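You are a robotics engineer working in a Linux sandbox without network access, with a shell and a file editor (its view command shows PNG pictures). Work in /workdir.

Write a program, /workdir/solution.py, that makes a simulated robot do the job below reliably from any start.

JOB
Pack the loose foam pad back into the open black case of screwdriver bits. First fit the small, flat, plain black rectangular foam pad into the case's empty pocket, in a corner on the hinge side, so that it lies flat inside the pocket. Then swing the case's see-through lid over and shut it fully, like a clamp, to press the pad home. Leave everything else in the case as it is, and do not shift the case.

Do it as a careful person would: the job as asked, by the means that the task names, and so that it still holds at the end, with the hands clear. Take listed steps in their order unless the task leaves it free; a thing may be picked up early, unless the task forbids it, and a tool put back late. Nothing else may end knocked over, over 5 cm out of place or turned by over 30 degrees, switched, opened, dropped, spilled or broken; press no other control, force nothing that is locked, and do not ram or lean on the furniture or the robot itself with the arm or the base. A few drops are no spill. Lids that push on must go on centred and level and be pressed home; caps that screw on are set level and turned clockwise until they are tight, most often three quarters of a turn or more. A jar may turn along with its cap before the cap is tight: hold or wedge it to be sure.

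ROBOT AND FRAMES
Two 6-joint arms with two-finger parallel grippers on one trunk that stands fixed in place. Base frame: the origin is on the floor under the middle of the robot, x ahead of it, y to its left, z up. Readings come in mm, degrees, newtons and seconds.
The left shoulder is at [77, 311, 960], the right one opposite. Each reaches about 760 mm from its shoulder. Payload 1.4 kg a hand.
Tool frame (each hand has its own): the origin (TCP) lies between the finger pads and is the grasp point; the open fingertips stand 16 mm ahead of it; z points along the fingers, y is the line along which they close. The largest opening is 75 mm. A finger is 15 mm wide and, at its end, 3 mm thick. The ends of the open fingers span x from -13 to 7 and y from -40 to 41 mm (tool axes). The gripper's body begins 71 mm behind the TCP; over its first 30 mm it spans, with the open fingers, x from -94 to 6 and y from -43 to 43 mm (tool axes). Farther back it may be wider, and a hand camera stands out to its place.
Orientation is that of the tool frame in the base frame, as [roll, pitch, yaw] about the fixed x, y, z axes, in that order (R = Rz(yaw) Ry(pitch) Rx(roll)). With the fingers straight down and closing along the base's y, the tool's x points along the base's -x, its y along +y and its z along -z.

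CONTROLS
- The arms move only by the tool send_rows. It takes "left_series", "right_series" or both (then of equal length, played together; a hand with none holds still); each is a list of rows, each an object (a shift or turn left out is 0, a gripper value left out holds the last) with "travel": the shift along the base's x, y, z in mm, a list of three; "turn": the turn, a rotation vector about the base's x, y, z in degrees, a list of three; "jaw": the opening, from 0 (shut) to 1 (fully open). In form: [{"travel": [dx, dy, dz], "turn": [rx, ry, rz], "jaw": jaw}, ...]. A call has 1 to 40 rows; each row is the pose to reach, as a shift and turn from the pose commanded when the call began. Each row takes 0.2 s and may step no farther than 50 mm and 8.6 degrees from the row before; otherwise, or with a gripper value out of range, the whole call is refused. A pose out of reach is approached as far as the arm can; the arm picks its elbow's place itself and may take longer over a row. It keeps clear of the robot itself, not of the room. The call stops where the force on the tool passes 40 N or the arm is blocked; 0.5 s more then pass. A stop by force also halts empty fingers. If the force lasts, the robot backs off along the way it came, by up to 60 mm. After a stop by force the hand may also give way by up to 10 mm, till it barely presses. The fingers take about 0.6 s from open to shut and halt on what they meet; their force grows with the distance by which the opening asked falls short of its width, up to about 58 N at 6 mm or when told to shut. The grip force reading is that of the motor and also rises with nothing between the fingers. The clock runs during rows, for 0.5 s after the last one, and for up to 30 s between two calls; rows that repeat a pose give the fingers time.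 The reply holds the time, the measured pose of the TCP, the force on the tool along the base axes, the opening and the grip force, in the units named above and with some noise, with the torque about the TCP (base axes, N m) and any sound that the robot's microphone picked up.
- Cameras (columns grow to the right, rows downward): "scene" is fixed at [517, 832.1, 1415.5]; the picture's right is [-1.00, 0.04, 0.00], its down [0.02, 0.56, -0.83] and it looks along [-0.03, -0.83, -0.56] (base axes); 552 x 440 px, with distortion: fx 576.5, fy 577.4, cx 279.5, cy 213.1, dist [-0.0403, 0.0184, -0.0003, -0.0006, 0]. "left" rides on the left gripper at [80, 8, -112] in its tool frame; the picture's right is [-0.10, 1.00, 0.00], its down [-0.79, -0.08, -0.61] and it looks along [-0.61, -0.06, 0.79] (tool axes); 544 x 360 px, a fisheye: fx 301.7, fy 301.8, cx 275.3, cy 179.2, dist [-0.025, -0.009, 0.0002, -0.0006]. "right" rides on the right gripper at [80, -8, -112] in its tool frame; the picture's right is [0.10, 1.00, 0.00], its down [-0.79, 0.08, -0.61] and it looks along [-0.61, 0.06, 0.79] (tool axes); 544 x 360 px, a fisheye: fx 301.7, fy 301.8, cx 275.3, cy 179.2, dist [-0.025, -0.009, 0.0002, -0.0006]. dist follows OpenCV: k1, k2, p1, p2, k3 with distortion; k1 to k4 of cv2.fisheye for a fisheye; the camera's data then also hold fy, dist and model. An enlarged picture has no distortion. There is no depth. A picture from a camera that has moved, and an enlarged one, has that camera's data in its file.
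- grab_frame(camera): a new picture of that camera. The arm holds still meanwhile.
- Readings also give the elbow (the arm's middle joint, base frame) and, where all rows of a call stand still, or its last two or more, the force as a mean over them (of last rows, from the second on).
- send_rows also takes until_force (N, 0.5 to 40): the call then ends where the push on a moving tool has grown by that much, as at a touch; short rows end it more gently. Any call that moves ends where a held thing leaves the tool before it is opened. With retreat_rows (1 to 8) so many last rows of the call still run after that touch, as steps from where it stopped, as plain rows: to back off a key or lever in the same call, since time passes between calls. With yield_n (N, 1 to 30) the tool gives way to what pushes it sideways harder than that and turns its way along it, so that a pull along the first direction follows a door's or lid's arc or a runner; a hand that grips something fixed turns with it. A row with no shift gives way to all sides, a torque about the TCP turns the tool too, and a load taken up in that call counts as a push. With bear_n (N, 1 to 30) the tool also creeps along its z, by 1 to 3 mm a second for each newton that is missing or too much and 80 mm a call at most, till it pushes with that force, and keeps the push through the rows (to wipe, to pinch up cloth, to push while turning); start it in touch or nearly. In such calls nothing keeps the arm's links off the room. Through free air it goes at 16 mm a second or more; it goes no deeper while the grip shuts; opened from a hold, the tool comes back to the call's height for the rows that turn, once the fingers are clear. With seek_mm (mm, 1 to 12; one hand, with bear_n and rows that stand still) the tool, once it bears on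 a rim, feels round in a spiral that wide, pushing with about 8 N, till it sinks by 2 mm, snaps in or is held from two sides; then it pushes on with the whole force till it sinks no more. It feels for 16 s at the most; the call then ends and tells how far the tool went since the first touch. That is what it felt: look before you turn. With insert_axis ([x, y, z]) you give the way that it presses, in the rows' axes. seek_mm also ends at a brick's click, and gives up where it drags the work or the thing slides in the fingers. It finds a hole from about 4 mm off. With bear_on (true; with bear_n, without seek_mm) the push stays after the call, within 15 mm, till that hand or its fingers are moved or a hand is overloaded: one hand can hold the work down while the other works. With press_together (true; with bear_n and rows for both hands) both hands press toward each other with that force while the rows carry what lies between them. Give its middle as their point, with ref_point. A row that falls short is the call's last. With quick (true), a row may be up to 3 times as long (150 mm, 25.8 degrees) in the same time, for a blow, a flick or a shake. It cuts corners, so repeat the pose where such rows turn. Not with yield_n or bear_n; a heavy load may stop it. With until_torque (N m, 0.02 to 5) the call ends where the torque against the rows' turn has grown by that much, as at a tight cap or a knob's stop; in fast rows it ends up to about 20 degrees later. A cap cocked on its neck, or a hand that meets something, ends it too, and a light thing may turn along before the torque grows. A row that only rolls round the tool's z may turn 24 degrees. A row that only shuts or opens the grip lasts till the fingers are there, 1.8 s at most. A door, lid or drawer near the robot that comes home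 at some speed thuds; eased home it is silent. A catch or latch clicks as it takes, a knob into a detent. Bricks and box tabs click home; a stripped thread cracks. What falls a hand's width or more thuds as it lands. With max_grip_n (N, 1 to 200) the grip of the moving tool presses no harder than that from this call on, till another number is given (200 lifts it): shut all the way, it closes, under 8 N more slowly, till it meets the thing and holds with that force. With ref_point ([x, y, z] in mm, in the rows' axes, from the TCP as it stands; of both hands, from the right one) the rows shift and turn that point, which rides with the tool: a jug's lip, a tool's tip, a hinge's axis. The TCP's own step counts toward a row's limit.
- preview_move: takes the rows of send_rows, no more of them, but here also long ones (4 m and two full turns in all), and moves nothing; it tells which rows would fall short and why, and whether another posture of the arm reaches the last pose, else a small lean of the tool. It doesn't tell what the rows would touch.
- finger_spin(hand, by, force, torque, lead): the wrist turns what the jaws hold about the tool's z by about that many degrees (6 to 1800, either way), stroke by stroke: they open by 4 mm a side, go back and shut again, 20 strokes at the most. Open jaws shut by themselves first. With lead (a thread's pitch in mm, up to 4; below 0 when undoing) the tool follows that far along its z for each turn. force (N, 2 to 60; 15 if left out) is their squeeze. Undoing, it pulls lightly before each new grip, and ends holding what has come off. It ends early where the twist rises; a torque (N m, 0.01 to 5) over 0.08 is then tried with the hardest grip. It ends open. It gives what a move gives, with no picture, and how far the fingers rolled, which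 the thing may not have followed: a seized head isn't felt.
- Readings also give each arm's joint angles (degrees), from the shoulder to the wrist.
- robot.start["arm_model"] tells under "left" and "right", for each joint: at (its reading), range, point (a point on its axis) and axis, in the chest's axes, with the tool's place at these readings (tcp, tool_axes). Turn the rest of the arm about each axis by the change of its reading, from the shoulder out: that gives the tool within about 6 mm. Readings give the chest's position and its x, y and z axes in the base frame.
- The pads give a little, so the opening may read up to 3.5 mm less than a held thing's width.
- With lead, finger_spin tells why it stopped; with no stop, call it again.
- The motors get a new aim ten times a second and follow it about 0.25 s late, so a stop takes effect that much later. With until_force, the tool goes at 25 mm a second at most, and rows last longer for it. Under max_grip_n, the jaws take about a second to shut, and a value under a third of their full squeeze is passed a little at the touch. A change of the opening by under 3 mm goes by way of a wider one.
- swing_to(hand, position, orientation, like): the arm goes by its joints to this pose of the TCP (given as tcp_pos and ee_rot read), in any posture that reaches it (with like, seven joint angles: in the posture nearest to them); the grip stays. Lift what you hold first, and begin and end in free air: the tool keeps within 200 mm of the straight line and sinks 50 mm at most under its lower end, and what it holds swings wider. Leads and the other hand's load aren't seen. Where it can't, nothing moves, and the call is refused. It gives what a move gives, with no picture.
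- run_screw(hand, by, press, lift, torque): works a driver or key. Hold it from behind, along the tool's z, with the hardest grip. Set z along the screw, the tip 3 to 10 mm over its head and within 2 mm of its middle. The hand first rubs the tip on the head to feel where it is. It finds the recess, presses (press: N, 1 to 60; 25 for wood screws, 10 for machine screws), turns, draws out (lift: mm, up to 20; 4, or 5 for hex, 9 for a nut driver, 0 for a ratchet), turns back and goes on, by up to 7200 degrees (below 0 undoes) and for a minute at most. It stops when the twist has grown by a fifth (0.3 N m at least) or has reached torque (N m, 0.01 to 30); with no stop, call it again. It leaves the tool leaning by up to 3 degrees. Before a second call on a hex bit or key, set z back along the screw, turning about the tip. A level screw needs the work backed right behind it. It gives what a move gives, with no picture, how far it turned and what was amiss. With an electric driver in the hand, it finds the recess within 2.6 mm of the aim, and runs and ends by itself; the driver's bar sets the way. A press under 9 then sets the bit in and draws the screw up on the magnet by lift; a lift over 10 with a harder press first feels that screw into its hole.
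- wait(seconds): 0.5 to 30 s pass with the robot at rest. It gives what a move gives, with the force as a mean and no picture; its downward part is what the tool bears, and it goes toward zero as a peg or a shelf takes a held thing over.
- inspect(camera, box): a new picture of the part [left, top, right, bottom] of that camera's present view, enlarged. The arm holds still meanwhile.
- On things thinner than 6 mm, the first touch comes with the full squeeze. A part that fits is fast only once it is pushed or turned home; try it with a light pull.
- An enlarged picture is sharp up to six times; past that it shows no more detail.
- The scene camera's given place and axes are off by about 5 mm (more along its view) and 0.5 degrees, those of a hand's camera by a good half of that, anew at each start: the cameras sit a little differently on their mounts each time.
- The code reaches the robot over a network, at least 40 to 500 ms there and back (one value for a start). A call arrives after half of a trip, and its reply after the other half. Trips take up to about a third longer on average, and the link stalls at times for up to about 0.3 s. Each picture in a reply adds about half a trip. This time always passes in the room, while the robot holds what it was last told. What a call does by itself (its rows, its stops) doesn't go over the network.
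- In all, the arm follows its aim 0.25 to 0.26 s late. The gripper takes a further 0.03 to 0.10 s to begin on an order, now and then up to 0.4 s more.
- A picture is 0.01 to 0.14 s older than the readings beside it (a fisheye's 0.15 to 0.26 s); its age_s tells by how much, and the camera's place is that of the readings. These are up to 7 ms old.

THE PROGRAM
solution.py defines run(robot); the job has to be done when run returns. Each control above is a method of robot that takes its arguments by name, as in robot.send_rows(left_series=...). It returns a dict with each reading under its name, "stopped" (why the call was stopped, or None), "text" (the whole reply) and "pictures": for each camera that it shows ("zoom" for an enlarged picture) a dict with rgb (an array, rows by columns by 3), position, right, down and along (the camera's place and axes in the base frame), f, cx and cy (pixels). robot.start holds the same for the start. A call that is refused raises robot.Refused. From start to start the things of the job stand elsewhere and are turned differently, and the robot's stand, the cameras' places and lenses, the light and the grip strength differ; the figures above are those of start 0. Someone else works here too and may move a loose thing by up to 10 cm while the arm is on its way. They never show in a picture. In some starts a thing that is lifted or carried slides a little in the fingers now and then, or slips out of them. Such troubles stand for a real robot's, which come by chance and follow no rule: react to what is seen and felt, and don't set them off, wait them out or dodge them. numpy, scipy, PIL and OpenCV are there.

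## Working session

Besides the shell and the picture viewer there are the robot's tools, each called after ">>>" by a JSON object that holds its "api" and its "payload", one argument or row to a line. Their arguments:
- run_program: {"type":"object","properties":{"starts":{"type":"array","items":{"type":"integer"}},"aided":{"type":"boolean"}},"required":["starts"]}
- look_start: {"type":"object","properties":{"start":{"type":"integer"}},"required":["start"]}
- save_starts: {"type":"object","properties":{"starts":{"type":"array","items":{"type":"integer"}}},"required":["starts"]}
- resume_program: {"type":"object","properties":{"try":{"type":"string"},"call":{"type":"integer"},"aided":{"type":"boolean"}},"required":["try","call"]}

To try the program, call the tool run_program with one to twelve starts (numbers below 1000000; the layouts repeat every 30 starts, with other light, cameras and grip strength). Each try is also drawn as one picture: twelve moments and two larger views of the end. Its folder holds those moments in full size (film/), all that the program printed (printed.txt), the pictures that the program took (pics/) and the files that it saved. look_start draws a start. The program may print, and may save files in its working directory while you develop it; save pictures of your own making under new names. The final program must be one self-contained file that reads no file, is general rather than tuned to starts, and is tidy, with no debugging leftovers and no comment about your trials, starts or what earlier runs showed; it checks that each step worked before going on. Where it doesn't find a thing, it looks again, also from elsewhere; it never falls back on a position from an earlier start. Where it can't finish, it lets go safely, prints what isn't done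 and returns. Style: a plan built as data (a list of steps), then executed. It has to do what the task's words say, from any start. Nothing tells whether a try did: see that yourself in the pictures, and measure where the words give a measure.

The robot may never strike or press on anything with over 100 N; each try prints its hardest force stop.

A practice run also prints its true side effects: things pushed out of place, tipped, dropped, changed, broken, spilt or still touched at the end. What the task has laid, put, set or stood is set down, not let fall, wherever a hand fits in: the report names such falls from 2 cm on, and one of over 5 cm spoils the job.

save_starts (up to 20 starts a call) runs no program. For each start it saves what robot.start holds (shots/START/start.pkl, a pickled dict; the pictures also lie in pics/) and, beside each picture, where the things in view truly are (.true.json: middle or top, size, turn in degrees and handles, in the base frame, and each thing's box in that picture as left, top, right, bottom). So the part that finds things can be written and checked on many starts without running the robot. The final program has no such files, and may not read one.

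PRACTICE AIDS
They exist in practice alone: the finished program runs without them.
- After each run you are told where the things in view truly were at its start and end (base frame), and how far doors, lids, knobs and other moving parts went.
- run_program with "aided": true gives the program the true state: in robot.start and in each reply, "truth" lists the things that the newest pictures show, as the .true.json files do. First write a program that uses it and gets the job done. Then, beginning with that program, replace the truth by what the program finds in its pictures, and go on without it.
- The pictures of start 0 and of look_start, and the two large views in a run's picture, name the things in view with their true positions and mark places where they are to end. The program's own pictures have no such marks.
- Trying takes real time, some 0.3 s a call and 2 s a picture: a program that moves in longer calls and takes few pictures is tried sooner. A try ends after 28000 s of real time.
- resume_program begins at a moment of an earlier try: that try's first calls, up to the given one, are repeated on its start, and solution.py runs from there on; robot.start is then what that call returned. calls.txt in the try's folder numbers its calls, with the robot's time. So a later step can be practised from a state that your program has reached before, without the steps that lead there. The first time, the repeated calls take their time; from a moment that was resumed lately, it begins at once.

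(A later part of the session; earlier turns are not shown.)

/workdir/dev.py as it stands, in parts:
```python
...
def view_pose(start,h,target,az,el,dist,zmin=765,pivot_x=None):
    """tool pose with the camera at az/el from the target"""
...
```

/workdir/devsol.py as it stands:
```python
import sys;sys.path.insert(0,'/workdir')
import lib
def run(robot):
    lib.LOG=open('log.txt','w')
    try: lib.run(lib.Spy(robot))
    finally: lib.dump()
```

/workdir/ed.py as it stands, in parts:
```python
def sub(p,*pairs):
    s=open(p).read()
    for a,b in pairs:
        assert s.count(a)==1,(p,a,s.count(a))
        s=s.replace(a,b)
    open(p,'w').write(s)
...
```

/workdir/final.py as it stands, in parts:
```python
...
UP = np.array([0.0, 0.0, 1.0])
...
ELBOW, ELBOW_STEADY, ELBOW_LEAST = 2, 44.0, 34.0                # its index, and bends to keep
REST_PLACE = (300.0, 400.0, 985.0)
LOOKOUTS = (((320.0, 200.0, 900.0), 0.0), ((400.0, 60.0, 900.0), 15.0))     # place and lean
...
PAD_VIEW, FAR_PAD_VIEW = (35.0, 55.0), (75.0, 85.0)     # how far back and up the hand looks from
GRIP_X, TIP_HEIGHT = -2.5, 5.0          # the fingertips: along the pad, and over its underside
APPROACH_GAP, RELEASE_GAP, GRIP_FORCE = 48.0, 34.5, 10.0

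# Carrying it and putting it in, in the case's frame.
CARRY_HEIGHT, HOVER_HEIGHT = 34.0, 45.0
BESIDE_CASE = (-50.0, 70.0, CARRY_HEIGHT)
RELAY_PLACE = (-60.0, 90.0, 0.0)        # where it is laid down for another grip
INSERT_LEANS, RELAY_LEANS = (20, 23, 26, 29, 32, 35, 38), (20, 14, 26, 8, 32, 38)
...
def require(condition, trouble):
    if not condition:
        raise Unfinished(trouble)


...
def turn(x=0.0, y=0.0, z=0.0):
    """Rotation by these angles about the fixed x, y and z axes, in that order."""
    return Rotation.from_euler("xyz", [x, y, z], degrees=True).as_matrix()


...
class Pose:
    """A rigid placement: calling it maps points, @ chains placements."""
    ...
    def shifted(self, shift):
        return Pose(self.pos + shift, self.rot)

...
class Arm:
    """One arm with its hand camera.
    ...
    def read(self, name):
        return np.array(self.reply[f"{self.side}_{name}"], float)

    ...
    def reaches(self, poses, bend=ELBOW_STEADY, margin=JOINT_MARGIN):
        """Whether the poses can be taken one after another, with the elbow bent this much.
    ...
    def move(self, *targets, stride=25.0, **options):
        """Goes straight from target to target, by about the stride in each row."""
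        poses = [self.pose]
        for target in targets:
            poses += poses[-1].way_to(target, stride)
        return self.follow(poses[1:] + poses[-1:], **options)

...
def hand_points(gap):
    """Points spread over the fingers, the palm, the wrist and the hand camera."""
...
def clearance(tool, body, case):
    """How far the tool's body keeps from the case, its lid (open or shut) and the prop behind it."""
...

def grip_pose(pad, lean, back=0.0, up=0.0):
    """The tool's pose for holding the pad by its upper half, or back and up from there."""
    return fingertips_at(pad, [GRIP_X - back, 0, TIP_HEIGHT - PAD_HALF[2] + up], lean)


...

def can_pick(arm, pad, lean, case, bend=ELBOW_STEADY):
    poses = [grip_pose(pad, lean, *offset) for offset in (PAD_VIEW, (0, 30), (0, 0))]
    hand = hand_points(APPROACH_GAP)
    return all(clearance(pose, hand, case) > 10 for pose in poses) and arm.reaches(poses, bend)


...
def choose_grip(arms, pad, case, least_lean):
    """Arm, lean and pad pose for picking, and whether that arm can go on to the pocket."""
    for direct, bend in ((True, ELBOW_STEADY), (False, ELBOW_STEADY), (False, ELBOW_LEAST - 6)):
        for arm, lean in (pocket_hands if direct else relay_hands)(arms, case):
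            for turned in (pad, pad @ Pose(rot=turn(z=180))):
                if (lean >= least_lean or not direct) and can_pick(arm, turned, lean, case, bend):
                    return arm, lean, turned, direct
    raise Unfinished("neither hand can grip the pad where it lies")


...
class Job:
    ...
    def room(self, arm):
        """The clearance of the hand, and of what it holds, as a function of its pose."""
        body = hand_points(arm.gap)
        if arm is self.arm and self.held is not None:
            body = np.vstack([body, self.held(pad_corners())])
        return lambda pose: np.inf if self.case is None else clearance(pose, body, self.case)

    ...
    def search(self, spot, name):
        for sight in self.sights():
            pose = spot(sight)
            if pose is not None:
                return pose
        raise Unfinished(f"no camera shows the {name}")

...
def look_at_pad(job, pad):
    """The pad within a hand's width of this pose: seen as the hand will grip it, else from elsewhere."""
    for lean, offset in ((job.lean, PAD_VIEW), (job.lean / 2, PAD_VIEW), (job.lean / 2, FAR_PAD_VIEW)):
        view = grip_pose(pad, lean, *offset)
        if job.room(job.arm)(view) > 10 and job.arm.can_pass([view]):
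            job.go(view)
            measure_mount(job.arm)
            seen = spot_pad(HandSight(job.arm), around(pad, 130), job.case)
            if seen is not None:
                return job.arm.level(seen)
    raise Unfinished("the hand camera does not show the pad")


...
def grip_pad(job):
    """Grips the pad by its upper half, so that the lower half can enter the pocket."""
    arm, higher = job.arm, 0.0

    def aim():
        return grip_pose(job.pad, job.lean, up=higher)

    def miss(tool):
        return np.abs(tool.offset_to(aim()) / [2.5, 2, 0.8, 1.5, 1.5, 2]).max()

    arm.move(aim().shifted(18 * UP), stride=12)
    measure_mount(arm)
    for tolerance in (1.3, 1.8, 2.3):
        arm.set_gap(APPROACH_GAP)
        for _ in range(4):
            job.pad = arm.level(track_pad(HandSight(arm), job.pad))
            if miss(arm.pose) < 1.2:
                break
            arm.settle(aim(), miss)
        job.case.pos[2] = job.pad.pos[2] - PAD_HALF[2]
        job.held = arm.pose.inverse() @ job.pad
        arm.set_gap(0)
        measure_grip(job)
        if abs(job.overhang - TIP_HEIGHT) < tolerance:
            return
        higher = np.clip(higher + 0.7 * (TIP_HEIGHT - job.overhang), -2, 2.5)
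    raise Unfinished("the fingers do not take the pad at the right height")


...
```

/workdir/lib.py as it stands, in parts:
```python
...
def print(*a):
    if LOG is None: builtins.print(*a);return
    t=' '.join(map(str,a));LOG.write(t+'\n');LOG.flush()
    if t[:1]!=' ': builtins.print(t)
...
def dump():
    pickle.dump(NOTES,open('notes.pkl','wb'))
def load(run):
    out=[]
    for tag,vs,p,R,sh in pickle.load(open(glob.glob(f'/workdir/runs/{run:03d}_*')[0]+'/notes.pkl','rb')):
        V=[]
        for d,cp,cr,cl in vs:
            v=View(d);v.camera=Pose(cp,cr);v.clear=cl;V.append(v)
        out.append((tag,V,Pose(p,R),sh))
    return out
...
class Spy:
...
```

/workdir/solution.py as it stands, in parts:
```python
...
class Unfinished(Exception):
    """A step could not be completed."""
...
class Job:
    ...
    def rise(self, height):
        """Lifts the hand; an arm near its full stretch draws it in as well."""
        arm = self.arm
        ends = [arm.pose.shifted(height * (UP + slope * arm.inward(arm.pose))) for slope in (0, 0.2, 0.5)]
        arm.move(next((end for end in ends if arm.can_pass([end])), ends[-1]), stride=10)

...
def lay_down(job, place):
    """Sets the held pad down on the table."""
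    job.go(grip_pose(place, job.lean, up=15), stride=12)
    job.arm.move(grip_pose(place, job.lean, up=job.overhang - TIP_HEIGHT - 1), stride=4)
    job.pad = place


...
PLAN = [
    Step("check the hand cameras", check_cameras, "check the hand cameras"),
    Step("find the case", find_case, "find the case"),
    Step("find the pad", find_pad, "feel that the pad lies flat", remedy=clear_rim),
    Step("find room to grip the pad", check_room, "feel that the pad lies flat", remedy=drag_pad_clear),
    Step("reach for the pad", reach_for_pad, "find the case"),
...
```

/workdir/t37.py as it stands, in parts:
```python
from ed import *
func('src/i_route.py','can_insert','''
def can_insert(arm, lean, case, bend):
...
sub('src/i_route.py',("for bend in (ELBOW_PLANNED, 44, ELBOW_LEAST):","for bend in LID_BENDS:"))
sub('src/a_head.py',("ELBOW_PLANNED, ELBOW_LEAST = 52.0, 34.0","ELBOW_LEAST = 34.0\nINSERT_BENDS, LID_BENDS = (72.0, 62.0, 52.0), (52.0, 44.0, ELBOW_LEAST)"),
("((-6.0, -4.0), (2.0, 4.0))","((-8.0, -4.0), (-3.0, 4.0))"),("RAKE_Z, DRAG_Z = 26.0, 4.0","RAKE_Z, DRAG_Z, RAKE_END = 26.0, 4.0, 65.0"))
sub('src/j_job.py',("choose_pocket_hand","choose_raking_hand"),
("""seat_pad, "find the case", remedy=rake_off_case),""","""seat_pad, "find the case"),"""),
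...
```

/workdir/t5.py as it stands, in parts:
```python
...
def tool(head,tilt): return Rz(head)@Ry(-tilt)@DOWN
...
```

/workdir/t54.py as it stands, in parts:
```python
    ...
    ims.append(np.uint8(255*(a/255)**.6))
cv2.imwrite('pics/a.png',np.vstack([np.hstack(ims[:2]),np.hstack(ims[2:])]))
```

```bash
cd /workdir; cp final.py solution.py; cat > t56.py <<'E'
from lib import *
import re,collections
out=pickle.load(open(sorted(glob.glob('runs/*_start104/prev.pkl'))[-1],'rb'))
C=collections.Counter(re.sub(r'-?\d+\.\d+','N',o[4])[:150] for o in out)
for k,v in C.most_common(12): print(v,k)
H=hand_points(48)
im=np.full((700,1400,3),255,np.uint8)
for side,lean,pos,hd,t in out:
    pad=Pose(pos,turn(z=hd))
    m=re.search(r'short: row ([\d, ]+)',t);rows=[int(x) for x in m.group(1).split(',')] if m else []
    for k,o in enumerate((PAD_VIEW,(0,0))):
        P=grip_pose(pad,lean,*o)(H);p=P[P[:,0].argmin()]
        cv2.circle(im,(int(k*700+350-p[1]*1.2+60),int(p[0]*2)),3,((0,0,255) if 'body' in t else (255,0,0)) if k+1 in rows else (0,160,0),-1)
for x in range(0,350,50): cv2.line(im,(0,x*2),(1400,x*2),(200,200,200));cv2.putText(im,str(x),(2,x*2+12),0,.45,0)
for k in(0,1):
  for y in range(-200,400,100): cv2.line(im,(int(k*700+410-y*1.2),0),(int(k*700+410-y*1.2),700),(200,200,200));cv2.putText(im,str(y),(int(k*700+410-y*1.2),690),0,.45,0)
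cv2.imwrite('pics/a.png',im)
E
python t56.py
```

```text
367 every row is in reach
23 left hand would fall short: row 1, 2 (row 1: the arm would meet the robot's body; short by N mm and N degrees; another posture of the arm reaches the 
21 left hand would fall short: row 1, 2 (row 1: the arm would meet the robot's body; short by N mm and N degrees; no clear posture reaches the last pose 
11 right hand would fall short: row 1, 2 (row 1: the arm would meet the robot's body; short by N mm and N degrees; another posture of the arm reaches the
10 right hand would fall short: row 1, 2 (row 1: the arm would meet the robot's body; short by N mm and N degrees; no clear posture reaches the last pose
6 left hand would fall short: row 2 (row 2: the arm would meet the robot's body; short by N mm and N degrees; another posture of the arm reaches the las
5 right hand would fall short: row 2 (row 2: the arm would meet the robot's body; short by N mm and N degrees; no clear posture reaches the last pose fr
3 right hand would fall short: row 2 (row 2: the arm would meet the robot's body; short by N mm and N degrees; another posture of the arm reaches the la
2 right hand would fall short: row 1 (row 1: the arm would meet the robot's body; short by N mm and N degrees; another posture of the arm reaches the la
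1 left hand would fall short: row 2 (row 2: the arm would meet the robot's body; short by N mm and N degrees; no clear posture reaches the last pose fro
1 left hand would fall short: row 1 (row 1: the arm would meet the robot's body; short by N mm and N degrees; another posture of the arm reaches the las
```

View /workdir/pics/a.png

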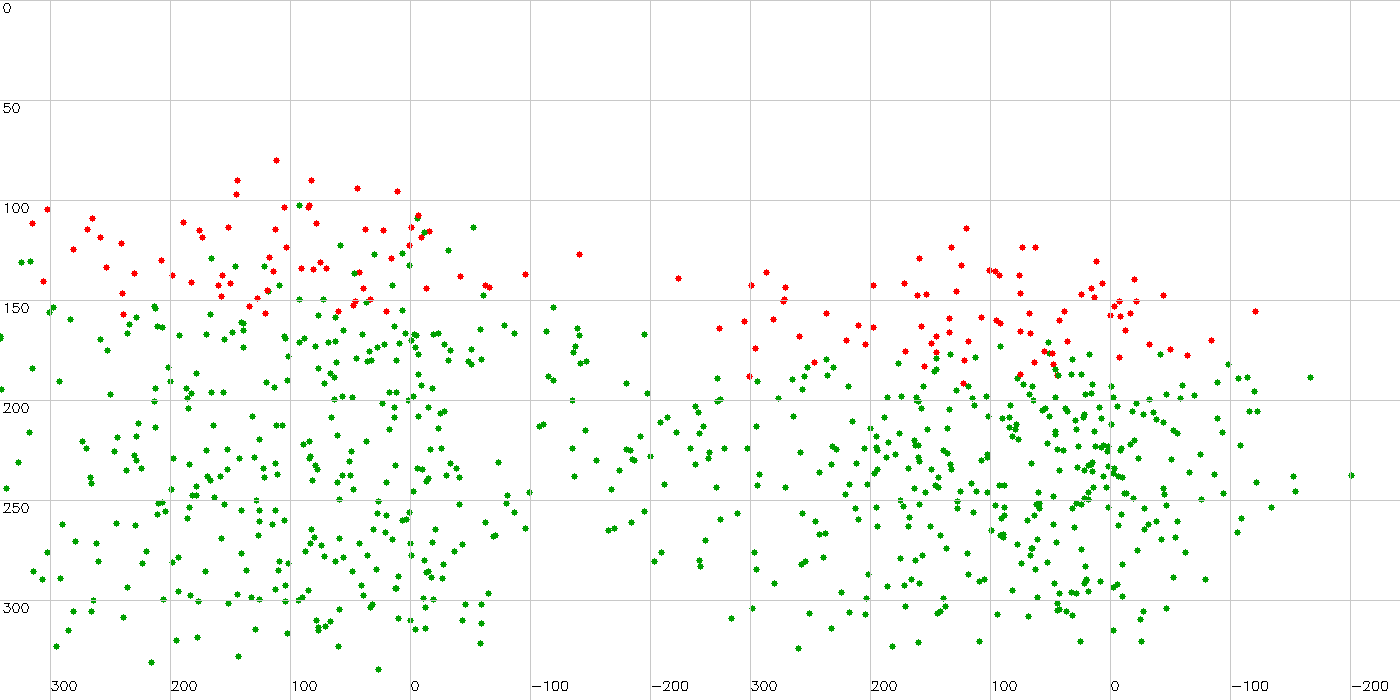

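```bash
cd /workdir; cat > t57.py <<'E'
from lib import *
import lib
st=pickle.load(open(sorted(glob.glob('shots/*/start.pkl'))[0],'rb'))
class R: start=st
arms=[Arm(R,s) for s in('right','left')]
P=[]
for f in glob.glob('shots/*/pics/000_scene.true.json')+glob.glob('shots/*/pics/*scene*.true.json'):
    T=json.load(open(f));T=T if isinstance(T,list) else T.get('things',T)
    d={t['name']:t for t in T}
    if 'foam pad' in d and 'bit case pocket' in d: P.append((tuple(d['foam pad']['centre'][:2]),d['foam pad']['yaw'],tuple(d['bit case pocket']['top'][:2])))
P=sorted(set(P));print(len(P),[p[0] for p in P[:8]])
H=hand_points(APPROACH_GAP);old=lib.can_pick
rng=np.random.default_rng(0);S=[]
while len(S)<160:
    p,yaw,c=P[rng.integers(len(P))];a=rng.uniform(0,7);r=rng.uniform(30,100)
    q=np.array(p)+r*np.array([np.cos(a),np.sin(a)])
    if q[0]<365: S.append((Pose([*q,724.5],turn(z=rng.uniform(0,180))),Pose([*c,720])))
for name,X,offs in (('none',-99,[(0,0)]),('view170',170,[PAD_VIEW,(0,0)]),('grip170',170,[(0,0)])):
    lib.can_pick=lambda arm,pad,lean,case,bend=ELBOW_STEADY: all(grip_pose(pad,lean,*o)(H)[:,0].min()>X for o in offs) and old(arm,pad,lean,case,bend)
    bad=[];low=0
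    for pad,case in S:
        try:
            arm,lean,t,d=lib.choose_grip(arms,pad,case,0);low+=grip_pose(t,lean,*PAD_VIEW)(H)[:,0].min()<160
        except Unfinished: bad.append((int(pad.pos[0]),int(pad.pos[1]),int(pad.heading)))
    print(name,len(bad),'view blocked',low,bad)
E
time python t57.py
```

```text
30 [(329.0, 181.0), (392.0, 86.0), (394.0, 152.0), (395.0, 52.0), (417.0, 112.0), (423.0, 47.0), (444.0, 140.0), (457.0, 83.0)]
none 0 view blocked 42 []
view170 17 view blocked 0 [(300, 137, 33), (294, 102, 175), (302, 89, 166), (257, 187, 153), (306, 40, 21), (317, 83, 1), (266, 212, 168), (262, 222, 21), (304, 140, 10), (253, 219, 27), (271, 249, 151), (261, 233, 1), (254, 149, 169), (287, 214, 0), (306, 204, 2), (292, 185, 157), (285, 257, 139)]
grip170 7 view blocked 30 [(257, 187, 153), (266, 212, 168), (262, 222, 21), (253, 219, 27), (271, 249, 151), (261, 233, 1), (254, 149, 169)]
real	1m52.661s
user	1m52.733s
sys	0m0.092s
```

```bash
cd /workdir; python - <<'E'
from ed import *
sub('src/a_head.py',('REST_PLACE = (300.0','TRUNK_X, TRUNK_SPARE = 162.0, 22.0                              # its front, and room to keep\nREST_PLACE = (300.0'))
sub('src/i_route.py',('''def grip_pose(pad''','''def trunk_room(tool):
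    """How far the hand keeps ahead of the robot's own trunk."""
    return tool(hand_points(APPROACH_GAP))[:, 0].min() - TRUNK_X


def grip_pose(pad'''),
('''def can_pick(arm, pad, lean, case, bend=ELBOW_STEADY):
    poses = [grip_pose(pad, lean, *offset) for offset in (PAD_VIEW, (0, 30), (0, 0))]
    hand = hand_points(APPROACH_GAP)
    return all(clearance(pose, hand, case) > 10 for pose in poses) and arm.reaches(poses, bend)
''','''def view_pose(pad, lean, offset):
    """The tool's pose for looking at the pad, no farther back than the trunk allows."""
    view = grip_pose(pad, lean, *offset)
    return view.shifted([max(0, TRUNK_SPARE - trunk_room(view)), 0, 0])


def can_pick(arm, pad, lean, case, bend=ELBOW_STEADY, spare=TRUNK_SPARE):
    poses = [view_pose(pad, lean, PAD_VIEW), grip_pose(pad, lean, up=30), grip_pose(pad, lean)]
    hand = hand_points(APPROACH_GAP)
    return (trunk_room(poses[-1]) > spare and all(clearance(pose, hand, case) > 10 for pose in poses)
            and arm.reaches(poses, bend))
'''),
('''    for direct, bend in ((True, ELBOW_STEADY), (False, ELBOW_STEADY), (False, ELBOW_LEAST - 6)):
''','''    for direct, bend, spare in GRIP_DEMANDS:
'''),
('can_pick(arm, turned, lean, case, bend)','can_pick(arm, turned, lean, case, bend, spare)'))
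sub('src/a_head.py',('''APPROACH_GAP, RELEASE_GAP, GRIP_FORCE = 48.0, 34.5, 10.0
''','''APPROACH_GAP, RELEASE_GAP, GRIP_FORCE = 48.0, 34.5, 10.0
GRIP_DEMANDS = ((True, ELBOW_STEADY, TRUNK_SPARE),      # whether the grip serves for the pocket,
                (False, ELBOW_STEADY, TRUNK_SPARE),     # the elbow's bend and the room to the trunk
                (False, ELBOW_STEADY, TRUNK_SPARE / 2),
                (False, ELBOW_LEAST - 6, 0.0))
'''))
sub('src/j_job.py',('view = grip_pose(pad, lean, *offset)','view = view_pose(pad, lean, offset)'),
('    arm.move(aim().shifted(18 * UP), stride=12)\n','    require(arm.move(aim().shifted(18 * UP), stride=12), "the hand does not get down to the pad")\n'))
E
python build.py; python unused.py; awk 'length>110' final.py | head
python - <<'E'
import re
s=open('/workdir/t57.py').read()
s=s[:s.index("for name,X")]+'''
bad=[];room=[];direct=0
for pad,case in S:
    try:
        arm,lean,t,d=lib.choose_grip(arms,pad,case,0);room.append(trunk_room(grip_pose(t,lean)));direct+=d
    except Unfinished: bad.append((int(pad.pos[0]),int(pad.pos[1]),int(pad.heading)))
print(len(bad),bad,direct,np.sort(room)[:20])
print([p for p in P if p[0][0]<420])
'''
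open('/workdir/t57.py','w').write(s)
E
python t57.py; cat dropsol.py | head -40; python - <<'E'
import glob,json
for f in sorted(glob.glob('/workdir/shots/*/pics/*scene*.true.json')):
    T=json.load(open(f));T=T if isinstance(T,list) else T.get('things',T)
    d={t['name']:t for t in T}
    if 'foam pad' in d and d['foam pad']['centre'][0]<420: print(f.split('/')[3],d['foam pad']['centre'])
E
```

```text
1425 lines; longest 108
unused top ['run']
UNDEFINED Arm {'stride'}
30 [(329.0, 181.0), (392.0, 86.0), (394.0, 152.0), (395.0, 52.0), (417.0, 112.0), (423.0, 47.0), (444.0, 140.0), (457.0, 83.0)]
7 [(257, 187, 153), (266, 212, 168), (262, 222, 21), (253, 219, 27), (271, 249, 151), (261, 233, 1), (254, 149, 169)] 139 [11.67 11.75 17.03 17.88 23.67 23.96 24.85 24.93 24.95 25.19 26.26 26.54 26.55 26.95 27.22 27.3  27.51 28.04 28.35 28.57]
[((329.0, 181.0), 135.0, (492.0, 10.0)), ((392.0, 86.0), -53.0, (492.0, -90.0)), ((394.0, 152.0), 153.0, (492.0, -40.0)), ((395.0, 52.0), 108.0, (542.0, -40.0)), ((417.0, 112.0), -146.0, (492.0, -40.0))]
import sys;sys.path.insert(0,'/workdir')
import lib,os,json
import numpy as np
class Stop(Exception): pass
def take():
    for i,v in enumerate(json.load(open('/workdir/drops.json'))):
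        try: os.close(os.open(f'/workdir/locks/{i}',os.O_CREAT|os.O_EXCL));return v
        except FileExistsError: pass
def run(robot):
    lib.LOG=open('log.txt','w');spec=take();lib.print('drop at',spec)
    orig=lib.lower_pad;done=[]
    def dropping(job):
        if done: return orig(job)
        done.append(1);arm=job.arm
        for place in ((-3,62,34),(spec[0],spec[1],34)):
            arm.move(job.carrying(*place),stride=8);lib.track_case(job)
        arm.settle(job.carrying(*place),lambda t:np.abs(t.pos-job.carrying(*place).pos).max()/.7,3)
        arm.set_gap(40);arm.set_gap(0)
        s=lib.HandSight(arm);lib.note('dropped',[s.wide],lib.case_details,job.case,0)
        s=lib.Sight(job.robot,'scene');t=lib.truth(job.robot.last,'foam pad')
        lib.print('dropped',t and (np.array(t['centre'])-lib.POCKET(job.robot)+[0,0,3],t['yaw'],t['tilt']))
        if spec[2]: raise Stop
        raise lib.Unfinished('dropped on purpose')
    lib.PLAN[:]=[s._replace(action=dropping) if s.action is orig else s for s in lib.PLAN]
    try: lib.run(lib.Spy(robot))
    except Stop: pass
    finally: lib.dump()
14 [394.0, 152.0, 724.0]
17 [417.0, 112.0, 724.0]
24 [392.0, 86.0, 724.0]
28 [329.0, 181.0, 724.0]
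29 [395.0, 52.0, 724.0]
```

```bash
cd /workdir; cp devsol.py solution.py
```

```text
(no output)
```

>>> {"api": "run_program", "payload": {
  "starts": [104,28,58],
  "aided": true
}}

```text
start 104: the program ran to its end; ended at 147 s after 104 calls; force stops 0; side effects: none; picture: runs/055_start104/film.png
truly, at the start (base frame, mm): foam pad middle [394.0, 152.0, 724.0], turned 153.0 degrees; bit case pocket top [492.0, -40.0, 723.0], turned -90.0 degrees; bit case lid middle [557.0, -100.0, 778.0], turned to 123.8 degrees (shut 0.0, open 180.0); small opening pick middle [440.0, -39.0, 733.0], turned -90.0 degrees; bit magnetiser middle [447.0, -40.0, 727.0], turned -90.0 degrees; bit case middle [471.0, -110.0, 731.0], turned -90.0 degrees; power adapter middle [575.0, -100.0, 749.0], turned 0.0 degrees; dropper cap middle [743.0, 338.0, 789.0], turned 0.0 degrees
truly, at the end (base frame, mm): foam pad middle [491.0, -41.0, 727.0], turned 90.0 degrees; bit case pocket top [492.0, -40.0, 723.0], turned -90.0 degrees; bit case lid middle [468.0, -100.0, 753.0], turned to -0.0 degrees (shut 0.0, open 180.0); blue brush middle [320.0, 563.0, 723.0], turned -82.0 degrees; plastic spudger middle [360.0, 560.0, 722.0], turned -94.0 degrees; alcohol pad middle [440.0, 550.0, 734.0], turned -90.0 degrees; flat bit middle [433.0, -171.0, 737.0], turned -90.0 degrees; flat bit middle [445.0, -171.0, 737.0], turned -90.0 degrees; flat bit middle [433.0, -163.0, 737.0], turned -90.0 degrees; flat bit middle [445.0, -163.0, 737.0], turned -90.0 degrees; flat bit middle [457.0, -171.0, 737.0], turned -90.0 degrees; square bit middle [433.0, -155.0, 737.0], turned -90.0 degrees; flat bit middle [457.0, -163.0, 737.0], turned -90.0 degrees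; square bit middle [445.0, -155.0, 737.0], turned -90.0 degrees; flat bit middle [470.0, -171.0, 737.0], turned -90.0 degrees; square bit middle [433.0, -147.0, 737.0], turned -90.0 degrees
truly, parts that move: bit case lid turns from 0 (shut) to 180 (open) degrees: 123.8 at the start, -0 to 123.8 on the way, -0 at the end

start 28: the program ran to its end; ended at 216 s after 144 calls; force stops 0; side effects: none; picture: runs/055_start28/film.png
truly, at the start (base frame, mm): foam pad middle [329.0, 181.0, 724.0], turned 135.0 degrees; bit case pocket top [492.0, 10.0, 723.0], turned -90.0 degrees; bit case lid middle [557.0, -50.0, 778.0], turned to 123.8 degrees (shut 0.0, open 180.0); bit case middle [471.0, -60.0, 731.0], turned -90.0 degrees; small opening pick middle [440.0, 11.0, 733.0], turned -90.0 degrees; bit magnetiser middle [447.0, 10.0, 727.0], turned -90.0 degrees; power adapter middle [575.0, -50.0, 749.0], turned 0.0 degrees
truly, at the end (base frame, mm): foam pad middle [492.0, 10.0, 727.0], turned 90.0 degrees; bit case pocket top [492.0, 10.0, 723.0], turned -90.0 degrees; bit case lid middle [469.0, -50.0, 753.0], turned to -0.0 degrees (shut 0.0, open 180.0); plastic spudger middle [360.0, 610.0, 722.0], turned -94.0 degrees; alcohol pad middle [440.0, 600.0, 734.0], turned -90.0 degrees; flat bit middle [433.0, -121.0, 737.0], turned -90.0 degrees; flat bit middle [445.0, -121.0, 737.0], turned -90.0 degrees; flat bit middle [433.0, -113.0, 737.0], turned -90.0 degrees; solid state drive middle [420.0, -700.0, 727.0], turned -92.0 degrees; flat bit middle [457.0, -121.0, 737.0], turned -90.0 degrees; flat bit middle [445.0, -113.0, 737.0], turned -90.0 degrees; square bit middle [433.0, -105.0, 737.0], turned -90.0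 degrees; flat bit middle [470.0, -121.0, 737.0], turned -90.0 degrees; flat bit middle [457.0, -113.0, 737.0], turned -90.0 degrees; square bit middle [445.0, -105.0, 737.0], turned -90.0 degrees; square bit middle [433.0, -97.0, 737.0], turned -90.0 degrees
truly, parts that move: bit case lid turns from 0 (shut) to 180 (open) degrees: 123.8 at the start, -0 to 123.8 on the way, -0 at the end
bring the pad to the case: the pad needs another grip

start 58: the program ran to its end; ended at 166 s after 110 calls; force stops 0; side effects: none; picture: runs/055_start58/film.png
truly, at the start (base frame, mm): foam pad middle [329.0, 181.0, 724.0], turned 135.0 degrees; bit case pocket top [492.0, 10.0, 723.0], turned -90.0 degrees; bit case lid middle [557.0, -50.0, 778.0], turned to 123.8 degrees (shut 0.0, open 180.0); small opening pick middle [440.0, 11.0, 733.0], turned -90.0 degrees; bit magnetiser middle [447.0, 10.0, 727.0], turned -90.0 degrees; bit case middle [471.0, -60.0, 731.0], turned -90.0 degrees; power adapter middle [575.0, -50.0, 749.0], turned 0.0 degrees
truly, at the end (base frame, mm): foam pad middle [492.0, 10.0, 727.0], turned 90.0 degrees; bit case pocket top [492.0, 10.0, 723.0], turned -90.0 degrees; bit case lid middle [469.0, -50.0, 753.0], turned to -0.0 degrees (shut 0.0, open 180.0); plastic spudger middle [360.0, 610.0, 722.0], turned -94.0 degrees; alcohol pad middle [440.0, 600.0, 734.0], turned -90.0 degrees; flat bit middle [433.0, -121.0, 737.0], turned -90.0 degrees; flat bit middle [445.0, -121.0, 737.0], turned -90.0 degrees; flat bit middle [433.0, -113.0, 737.0], turned -90.0 degrees; solid state drive middle [420.0, -700.0, 727.0], turned -92.0 degrees; flat bit middle [457.0, -121.0, 737.0], turned -90.0 degrees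; flat bit middle [445.0, -113.0, 737.0], turned -90.0 degrees; square bit middle [433.0, -105.0, 737.0], turned -90.0 degrees; flat bit middle [470.0, -121.0, 737.0], turned -90.0 degrees; flat bit middle [457.0, -113.0, 737.0], turned -90.0 degrees; square bit middle [445.0, -105.0, 737.0], turned -90.0 degrees; square bit middle [433.0, -97.0, 737.0], turned -90.0 degrees
truly, parts that move: bit case lid turns from 0 (shut) to 180 (open) degrees: 123.8 at the start, -0 to 123.8 on the way, -0 at the end
```

```bash
cd /workdir; cp final.py solution.py; for r in runs/055_*; do echo $r; grep -E "grip (left|right)|spot pad|!!" $r/log.txt | cut -c1-130; done
```

```text
runs/055_start104
  spot pad pos [387.37 150.25 721.93] rot [ 0.09 -0.05] hd 63.1 share 1.00
    grip right 20 True
  spot pad pos [401.21  98.28 730.21] rot [-0.   -3.72] hd 64.1 share 1.00
    grip right 20 True
  spot pad pos [401.81  91.15 731.25] rot [-0.55 -0.54] hd 63.9 share 1.00
  !! send_rows None ['heard: click'] t 140.0 [([388.8, -107.5, 795.1], 35.7)] {'name': 'foam pad', 'centre': [491.0, -41.0, 727.0]
runs/055_start28
  spot pad pos [324.9  176.63 726.34] rot [-0.02  0.42] hd 45.2 share 1.00
    grip left 26 True
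  spot pad pos [322.72 177.   719.66] rot [-0.06 -2.02] hd 46.4 share 0.99
  spot pad pos [426.36  94.94 724.5 ] rot [-0.46 -0.08] hd -0.6 share 1.00
    grip left 26 True
  spot pad pos [427.74  96.57 720.85] rot [-1.99  1.16] hd -0.1 share 1.00
  !! send_rows None ['heard: click'] t 209.2 [([389.4, -73.5, 780.5], 36.0)] {'name': 'foam pad', 'centre': [492.0, 10.0, 727.0], 
runs/055_start58
  spot pad pos [340.54 184.91 732.1 ] rot [-0.06  0.09] hd 45.0 share 1.00
    grip left 29 True
  spot pad pos [324.55 179.23 720.22] rot [-0.32  1.86] hd 46.4 share 1.00
  !! send_rows None ['heard: click'] t 159.7 [([392.8, -67.7, 779.5], 36.2)] {'name': 'foam pad', 'centre': [492.0, 10.0, 727.0], 
```

```bash
cd /workdir; cat > resumesol.py <<'E'
import sys;sys.path.insert(0,'/workdir')
import lib,pickle
def run(robot):
    lib.LOG=open('log.txt','w')
    spy=lib.Spy(robot);st=dict(robot.wait(seconds=.5))
    st['arm_model']=robot.start.get('arm_model') or pickle.load(open('/workdir/shots/104/start.pkl','rb'))['arm_model']
    st['pictures']={s:robot.grab_frame(camera=s)['pictures'][s] for s in('left','right')}
    st.pop('truth',None);spy.start=st
    try: lib.run(spy)
    finally: lib.dump()
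E
cat > nearsol.py <<'E'
import sys;sys.path.insert(0,'/workdir')
import lib,os
from lib import Pose,turn,np
PLACES=[(297,150,5),(300,120,28),(290,200,-25)]
def take():
    for i,v in enumerate(PLACES):
        try: os.close(os.open(f'/workdir/locks/{i}',os.O_CREAT|os.O_EXCL));return v
        except FileExistsError: pass
def run(robot):
    lib.LOG=open('log.txt','w');x,y,h=take();done=[];orig=lib.bring_pad;choose=lib.choose_grip
    place=Pose([x,y,0],turn(z=h))
    def first(arms,pad,case,least):
        if done: return choose(arms,pad,case,least)
        for arm in arms[::-1]:
            for t in(pad,pad@Pose(rot=turn(z=180))):
                if lib.can_pick(arm,t,8,case) and lib.can_pick(arm,Pose([x,y,724.5],place.rot),8,case,34,0): return arm,8,t,False
        return choose(arms,pad,case,least)
    def bring(job):
        if done: return orig(job)
        done.append(1);job.rise(30);lib.lay_down(job,Pose([x,y,job.pad.pos[2]],place.rot))
        raise lib.Unfinished(f'laid near the trunk on purpose {x,y,h}')
    lib.choose_grip=first
    lib.PLAN[:]=[s._replace(action=bring) if s.action is orig else s for s in lib.PLAN]
    try: lib.run(lib.Spy(robot))
    finally: lib.dump()
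E
cp resumesol.py solution.py; rm -f locks/*
```

```text
(no output)
```

>>> {"api": "save_starts", "payload": {
  "starts": [104]
}}

```text
shots/104: start.pkl, pics/000_scene.true.json, pics/000_right.true.json, pics/000_left.true.json
```

>>> {"api": "resume_program", "payload": {
  "try": "052_start104",
  "call": 16,
  "aided": true
}}

```text
start 104: the program ran to its end; ended at 240 s after 163 calls; force stops 0; side effects: none; picture: runs/057_start104/film.png
truly, at the start (base frame, mm): foam pad middle [394.0, 152.0, 724.0], turned 153.0 degrees; bit case pocket top [492.0, -40.0, 723.0], turned -90.0 degrees; bit case lid middle [557.0, -100.0, 778.0], turned to 123.8 degrees (shut 0.0, open 180.0); small opening pick middle [440.0, -39.0, 733.0], turned -90.0 degrees; bit magnetiser middle [447.0, -40.0, 727.0], turned -90.0 degrees; bit case middle [471.0, -110.0, 731.0], turned -90.0 degrees; power adapter middle [575.0, -100.0, 749.0], turned 0.0 degrees; dropper cap middle [743.0, 338.0, 789.0], turned 0.0 degrees
truly, at the end (base frame, mm): foam pad middle [491.0, -40.0, 727.0], turned 90.0 degrees; bit case pocket top [492.0, -40.0, 723.0], turned -90.0 degrees; bit case lid middle [468.0, -100.0, 753.0], turned to -0.0 degrees (shut 0.0, open 180.0); blue brush middle [320.0, 563.0, 723.0], turned -82.0 degrees; plastic spudger middle [360.0, 560.0, 722.0], turned -94.0 degrees; alcohol pad middle [440.0, 550.0, 734.0], turned -90.0 degrees; flat bit middle [433.0, -171.0, 737.0], turned -90.0 degrees; flat bit middle [445.0, -171.0, 737.0], turned -90.0 degrees; flat bit middle [433.0, -163.0, 737.0], turned -90.0 degrees; flat bit middle [445.0, -163.0, 737.0], turned -90.0 degrees; flat bit middle [457.0,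 -171.0, 737.0], turned -90.0 degrees; square bit middle [433.0, -155.0, 737.0], turned -90.0 degrees; flat bit middle [457.0, -163.0, 737.0], turned -90.0 degrees; square bit middle [445.0, -155.0, 737.0], turned -90.0 degrees; flat bit middle [470.0, -171.0, 737.0], turned -90.0 degrees; square bit middle [433.0, -147.0, 737.0], turned -90.0 degrees
truly, parts that move: bit case lid turns from 0 (shut) to 180 (open) degrees: 123.8 at the start, -0 to 123.9 on the way, -0 at the end
bring the pad to the case: the pad needs another grip
```

```bash
cd /workdir; cp nearsol.py solution.py
```

```text
(no output)
```

>>> {"api": "run_program", "payload": {
  "starts": [28,58,11],
  "aided": true
}}

```text
start 28: the program ran to its end; ended at 261 s after 168 calls; force stops 0; side effects: none; picture: runs/058_start28/film.png
truly, at the start (base frame, mm): foam pad middle [329.0, 181.0, 724.0], turned 135.0 degrees; bit case pocket top [492.0, 10.0, 723.0], turned -90.0 degrees; bit case lid middle [557.0, -50.0, 778.0], turned to 123.8 degrees (shut 0.0, open 180.0); bit case middle [471.0, -60.0, 731.0], turned -90.0 degrees; small opening pick middle [440.0, 11.0, 733.0], turned -90.0 degrees; bit magnetiser middle [447.0, 10.0, 727.0], turned -90.0 degrees; power adapter middle [575.0, -50.0, 749.0], turned 0.0 degrees
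truly, at the end (base frame, mm): foam pad middle [491.0, 10.0, 727.0], turned 90.0 degrees; bit case pocket top [492.0, 10.0, 723.0], turned -90.0 degrees; bit case lid middle [468.0, -50.0, 753.0], turned to -0.0 degrees (shut 0.0, open 180.0); plastic spudger middle [360.0, 610.0, 722.0], turned -94.0 degrees; alcohol pad middle [440.0, 600.0, 734.0], turned -90.0 degrees; flat bit middle [433.0, -121.0, 737.0], turned -90.0 degrees; flat bit middle [445.0, -121.0, 737.0], turned -90.0 degrees; flat bit middle [433.0, -113.0, 737.0], turned -90.0 degrees; flat bit middle [457.0, -121.0, 737.0], turned -90.0 degrees; solid state drive middle [420.0, -700.0, 727.0], turned -92.0 degrees; flat bit middle [445.0, -113.0, 737.0], turned -90.0 degrees; square bit middle [433.0, -105.0, 737.0], turned -90.0 degrees; flat bit middle [470.0, -121.0, 737.0], turned -90.0 degrees; flat bit middle [457.0, -113.0, 737.0], turned -90.0 degrees; square bit middle [445.0, -105.0, 737.0], turned -90.0 degrees; square bit middle [433.0, -97.0, 737.0], turned -90.0 degrees
truly, parts that move: bit case lid turns from 0 (shut) to 180 (open) degrees: 123.8 at the start, -0 to 123.9 on the way, -0 at the end
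bring the pad to the case: laid near the trunk on purpose (300, 120, 28)
bring the pad to the case: the pad needs another grip

start 58: the program ran to its end; ended at 370 s after 222 calls; force stops 0; side effects: none; picture: runs/058_start58/film.png
truly, at the start (base frame, mm): foam pad middle [329.0, 181.0, 724.0], turned 135.0 degrees; bit case pocket top [492.0, 10.0, 723.0], turned -90.0 degrees; bit case lid middle [557.0, -50.0, 778.0], turned to 123.8 degrees (shut 0.0, open 180.0); small opening pick middle [440.0, 11.0, 733.0], turned -90.0 degrees; bit magnetiser middle [447.0, 10.0, 727.0], turned -90.0 degrees; bit case middle [471.0, -60.0, 731.0], turned -90.0 degrees; power adapter middle [575.0, -50.0, 749.0], turned 0.0 degrees
truly, at the end (base frame, mm): foam pad middle [492.0, 10.0, 727.0], turned 90.0 degrees; bit case pocket top [492.0, 9.0, 723.0], turned -90.0 degrees; bit case lid middle [468.0, -51.0, 753.0], turned to -0.0 degrees (shut 0.0, open 180.0); plastic spudger middle [360.0, 610.0, 722.0], turned -94.0 degrees; alcohol pad middle [440.0, 600.0, 734.0], turned -90.0 degrees; flat bit middle [433.0, -122.0, 737.0], turned -90.0 degrees; flat bit middle [445.0, -122.0, 737.0], turned -90.0 degrees; flat bit middle [433.0, -114.0, 737.0], turned -90.0 degrees; flat bit middle [457.0, -122.0, 737.0], turned -90.0 degrees; flat bit middle [445.0, -114.0, 737.0], turned -90.0 degrees; solid state drive middle [420.0, -700.0, 727.0], turned -92.0 degrees; square bit middle [433.0, -106.0, 737.0], turned -90.0 degrees; flat bit middle [470.0, -121.0, 737.0], turned -90.0 degrees; flat bit middle [457.0, -114.0, 737.0], turned -90.0 degrees; square bit middle [445.0, -106.0, 737.0], turned -90.0 degrees; square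 bit middle [433.0, -98.0, 737.0], turned -90.0 degrees
truly, parts that move: bit case lid turns from 0 (shut) to 180 (open) degrees: 123.8 at the start, -0 to 124 on the way, -0 at the end
bring the pad to the case: laid near the trunk on purpose (297, 150, 5)
bring the pad to the case: the pad needs another grip
lower the pad into the pocket: the hand camera has lost the case
lower the pad into the pocket: the right arm cannot reach [509.  75. 792.]

start 11: the program ran to its end; ended at 1146 s after 815 calls; force stops 0; side effects: case foam on the floor; picture: runs/058_start11/film.png
truly, at the start (base frame, mm): foam pad middle [459.0, 183.0, 724.0], turned -20.0 degrees; bit case pocket top [542.0, -40.0, 723.0], turned -90.0 degrees; bit case lid middle [607.0, -100.0, 778.0], turned to 123.8 degrees (shut 0.0, open 180.0); small opening pick middle [490.0, -39.0, 733.0], turned -90.0 degrees; blue brush middle [370.0, 563.0, 723.0], turned -82.0 degrees; bit magnetiser middle [497.0, -40.0, 727.0], turned -90.0 degrees; bit case middle [521.0, -110.0, 731.0], turned -90.0 degrees; plastic spudger middle [410.0, 560.0, 722.0], turned -94.0 degrees; alcohol pad middle [490.0, 550.0, 734.0], turned -90.0 degrees; power adapter middle [625.0, -100.0, 749.0], turned 0.0 degrees; microfibre cloth middle [424.0, 748.0, 721.0]
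truly, at the end (base frame, mm): bit case pocket top [543.0, -40.0, 723.0], turned -90.0 degrees; bit case lid middle [607.0, -100.0, 778.0], turned to 123.8 degrees (shut 0.0, open 180.0); blue brush middle [370.0, 563.0, 723.0], turned -82.0 degrees; plastic spudger middle [410.0, 560.0, 722.0], turned -94.0 degrees; alcohol pad middle [490.0, 550.0, 734.0], turned -90.0 degrees; square bit middle [483.0, -147.0, 737.0], turned -90.0 degrees; bit case middle [521.0, -110.0, 731.0], turned -90.0 degrees
truly, parts that move: bit case lid turns from 0 (shut) to 180 (open) degrees: 123.8 at the start, 123.7 to 123.9 on the way, 123.8 at the end
bring the pad to the case: laid near the trunk on purpose (290, 200, -25)
find room to grip the pad: neither hand can grip the pad where it lies
feel that the pad lies flat: the pad is not in the pocket
find the pad: no camera shows the pad
feel that the pad lies flat: the pad is not in the pocket
find the pad: no camera shows the pad
feel that the pad lies flat: the pad is not in the pocket
find the pad: no camera shows the pad
feel that the pad lies flat: the pad is not in the pocket
find the pad: no camera shows the pad
feel that the pad lies flat: the pad is not in the pocket
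find room to grip the pad: neither hand can grip the pad where it lies
feel that the pad lies flat: the pad is not in the pocket
find the pad: no camera shows the pad
feel that the pad lies flat: the pad is not in the pocket
find the pad: no camera shows the pad
feel that the pad lies flat: the pad is not in the pocket
Not done: feel that the pad lies flat; look at the case afresh; swing the lid over; shut the lid fully
```

```bash
cd /workdir; cp final.py solution.py; for r in runs/056_* runs/057_*; do echo $r; grep -E "grip (left|right)|spot pad|!!" $r/log.txt | grep -v click | cut -c1-150; done
```

```text
runs/056_*
runs/057_start104
  spot pad pos [299.59 173.18 732.6 ] rot [-0.01 -0.28] hd 28.0 share 0.96
    grip left 8 False
  spot pad pos [300.47 155.78 724.12] rot [-2.75 -0.89] hd 28.2 share 1.00
  spot pad pos [417.3   52.25 725.74] rot [-1.21 -0.51] hd -0.3 share 1.00
    grip right 20 True
  spot pad pos [418.01  64.6  730.89] rot [ 2.38 -2.01] hd 0.9 share 1.00grep: runs/056_*/log.txt: No such file or directory
```

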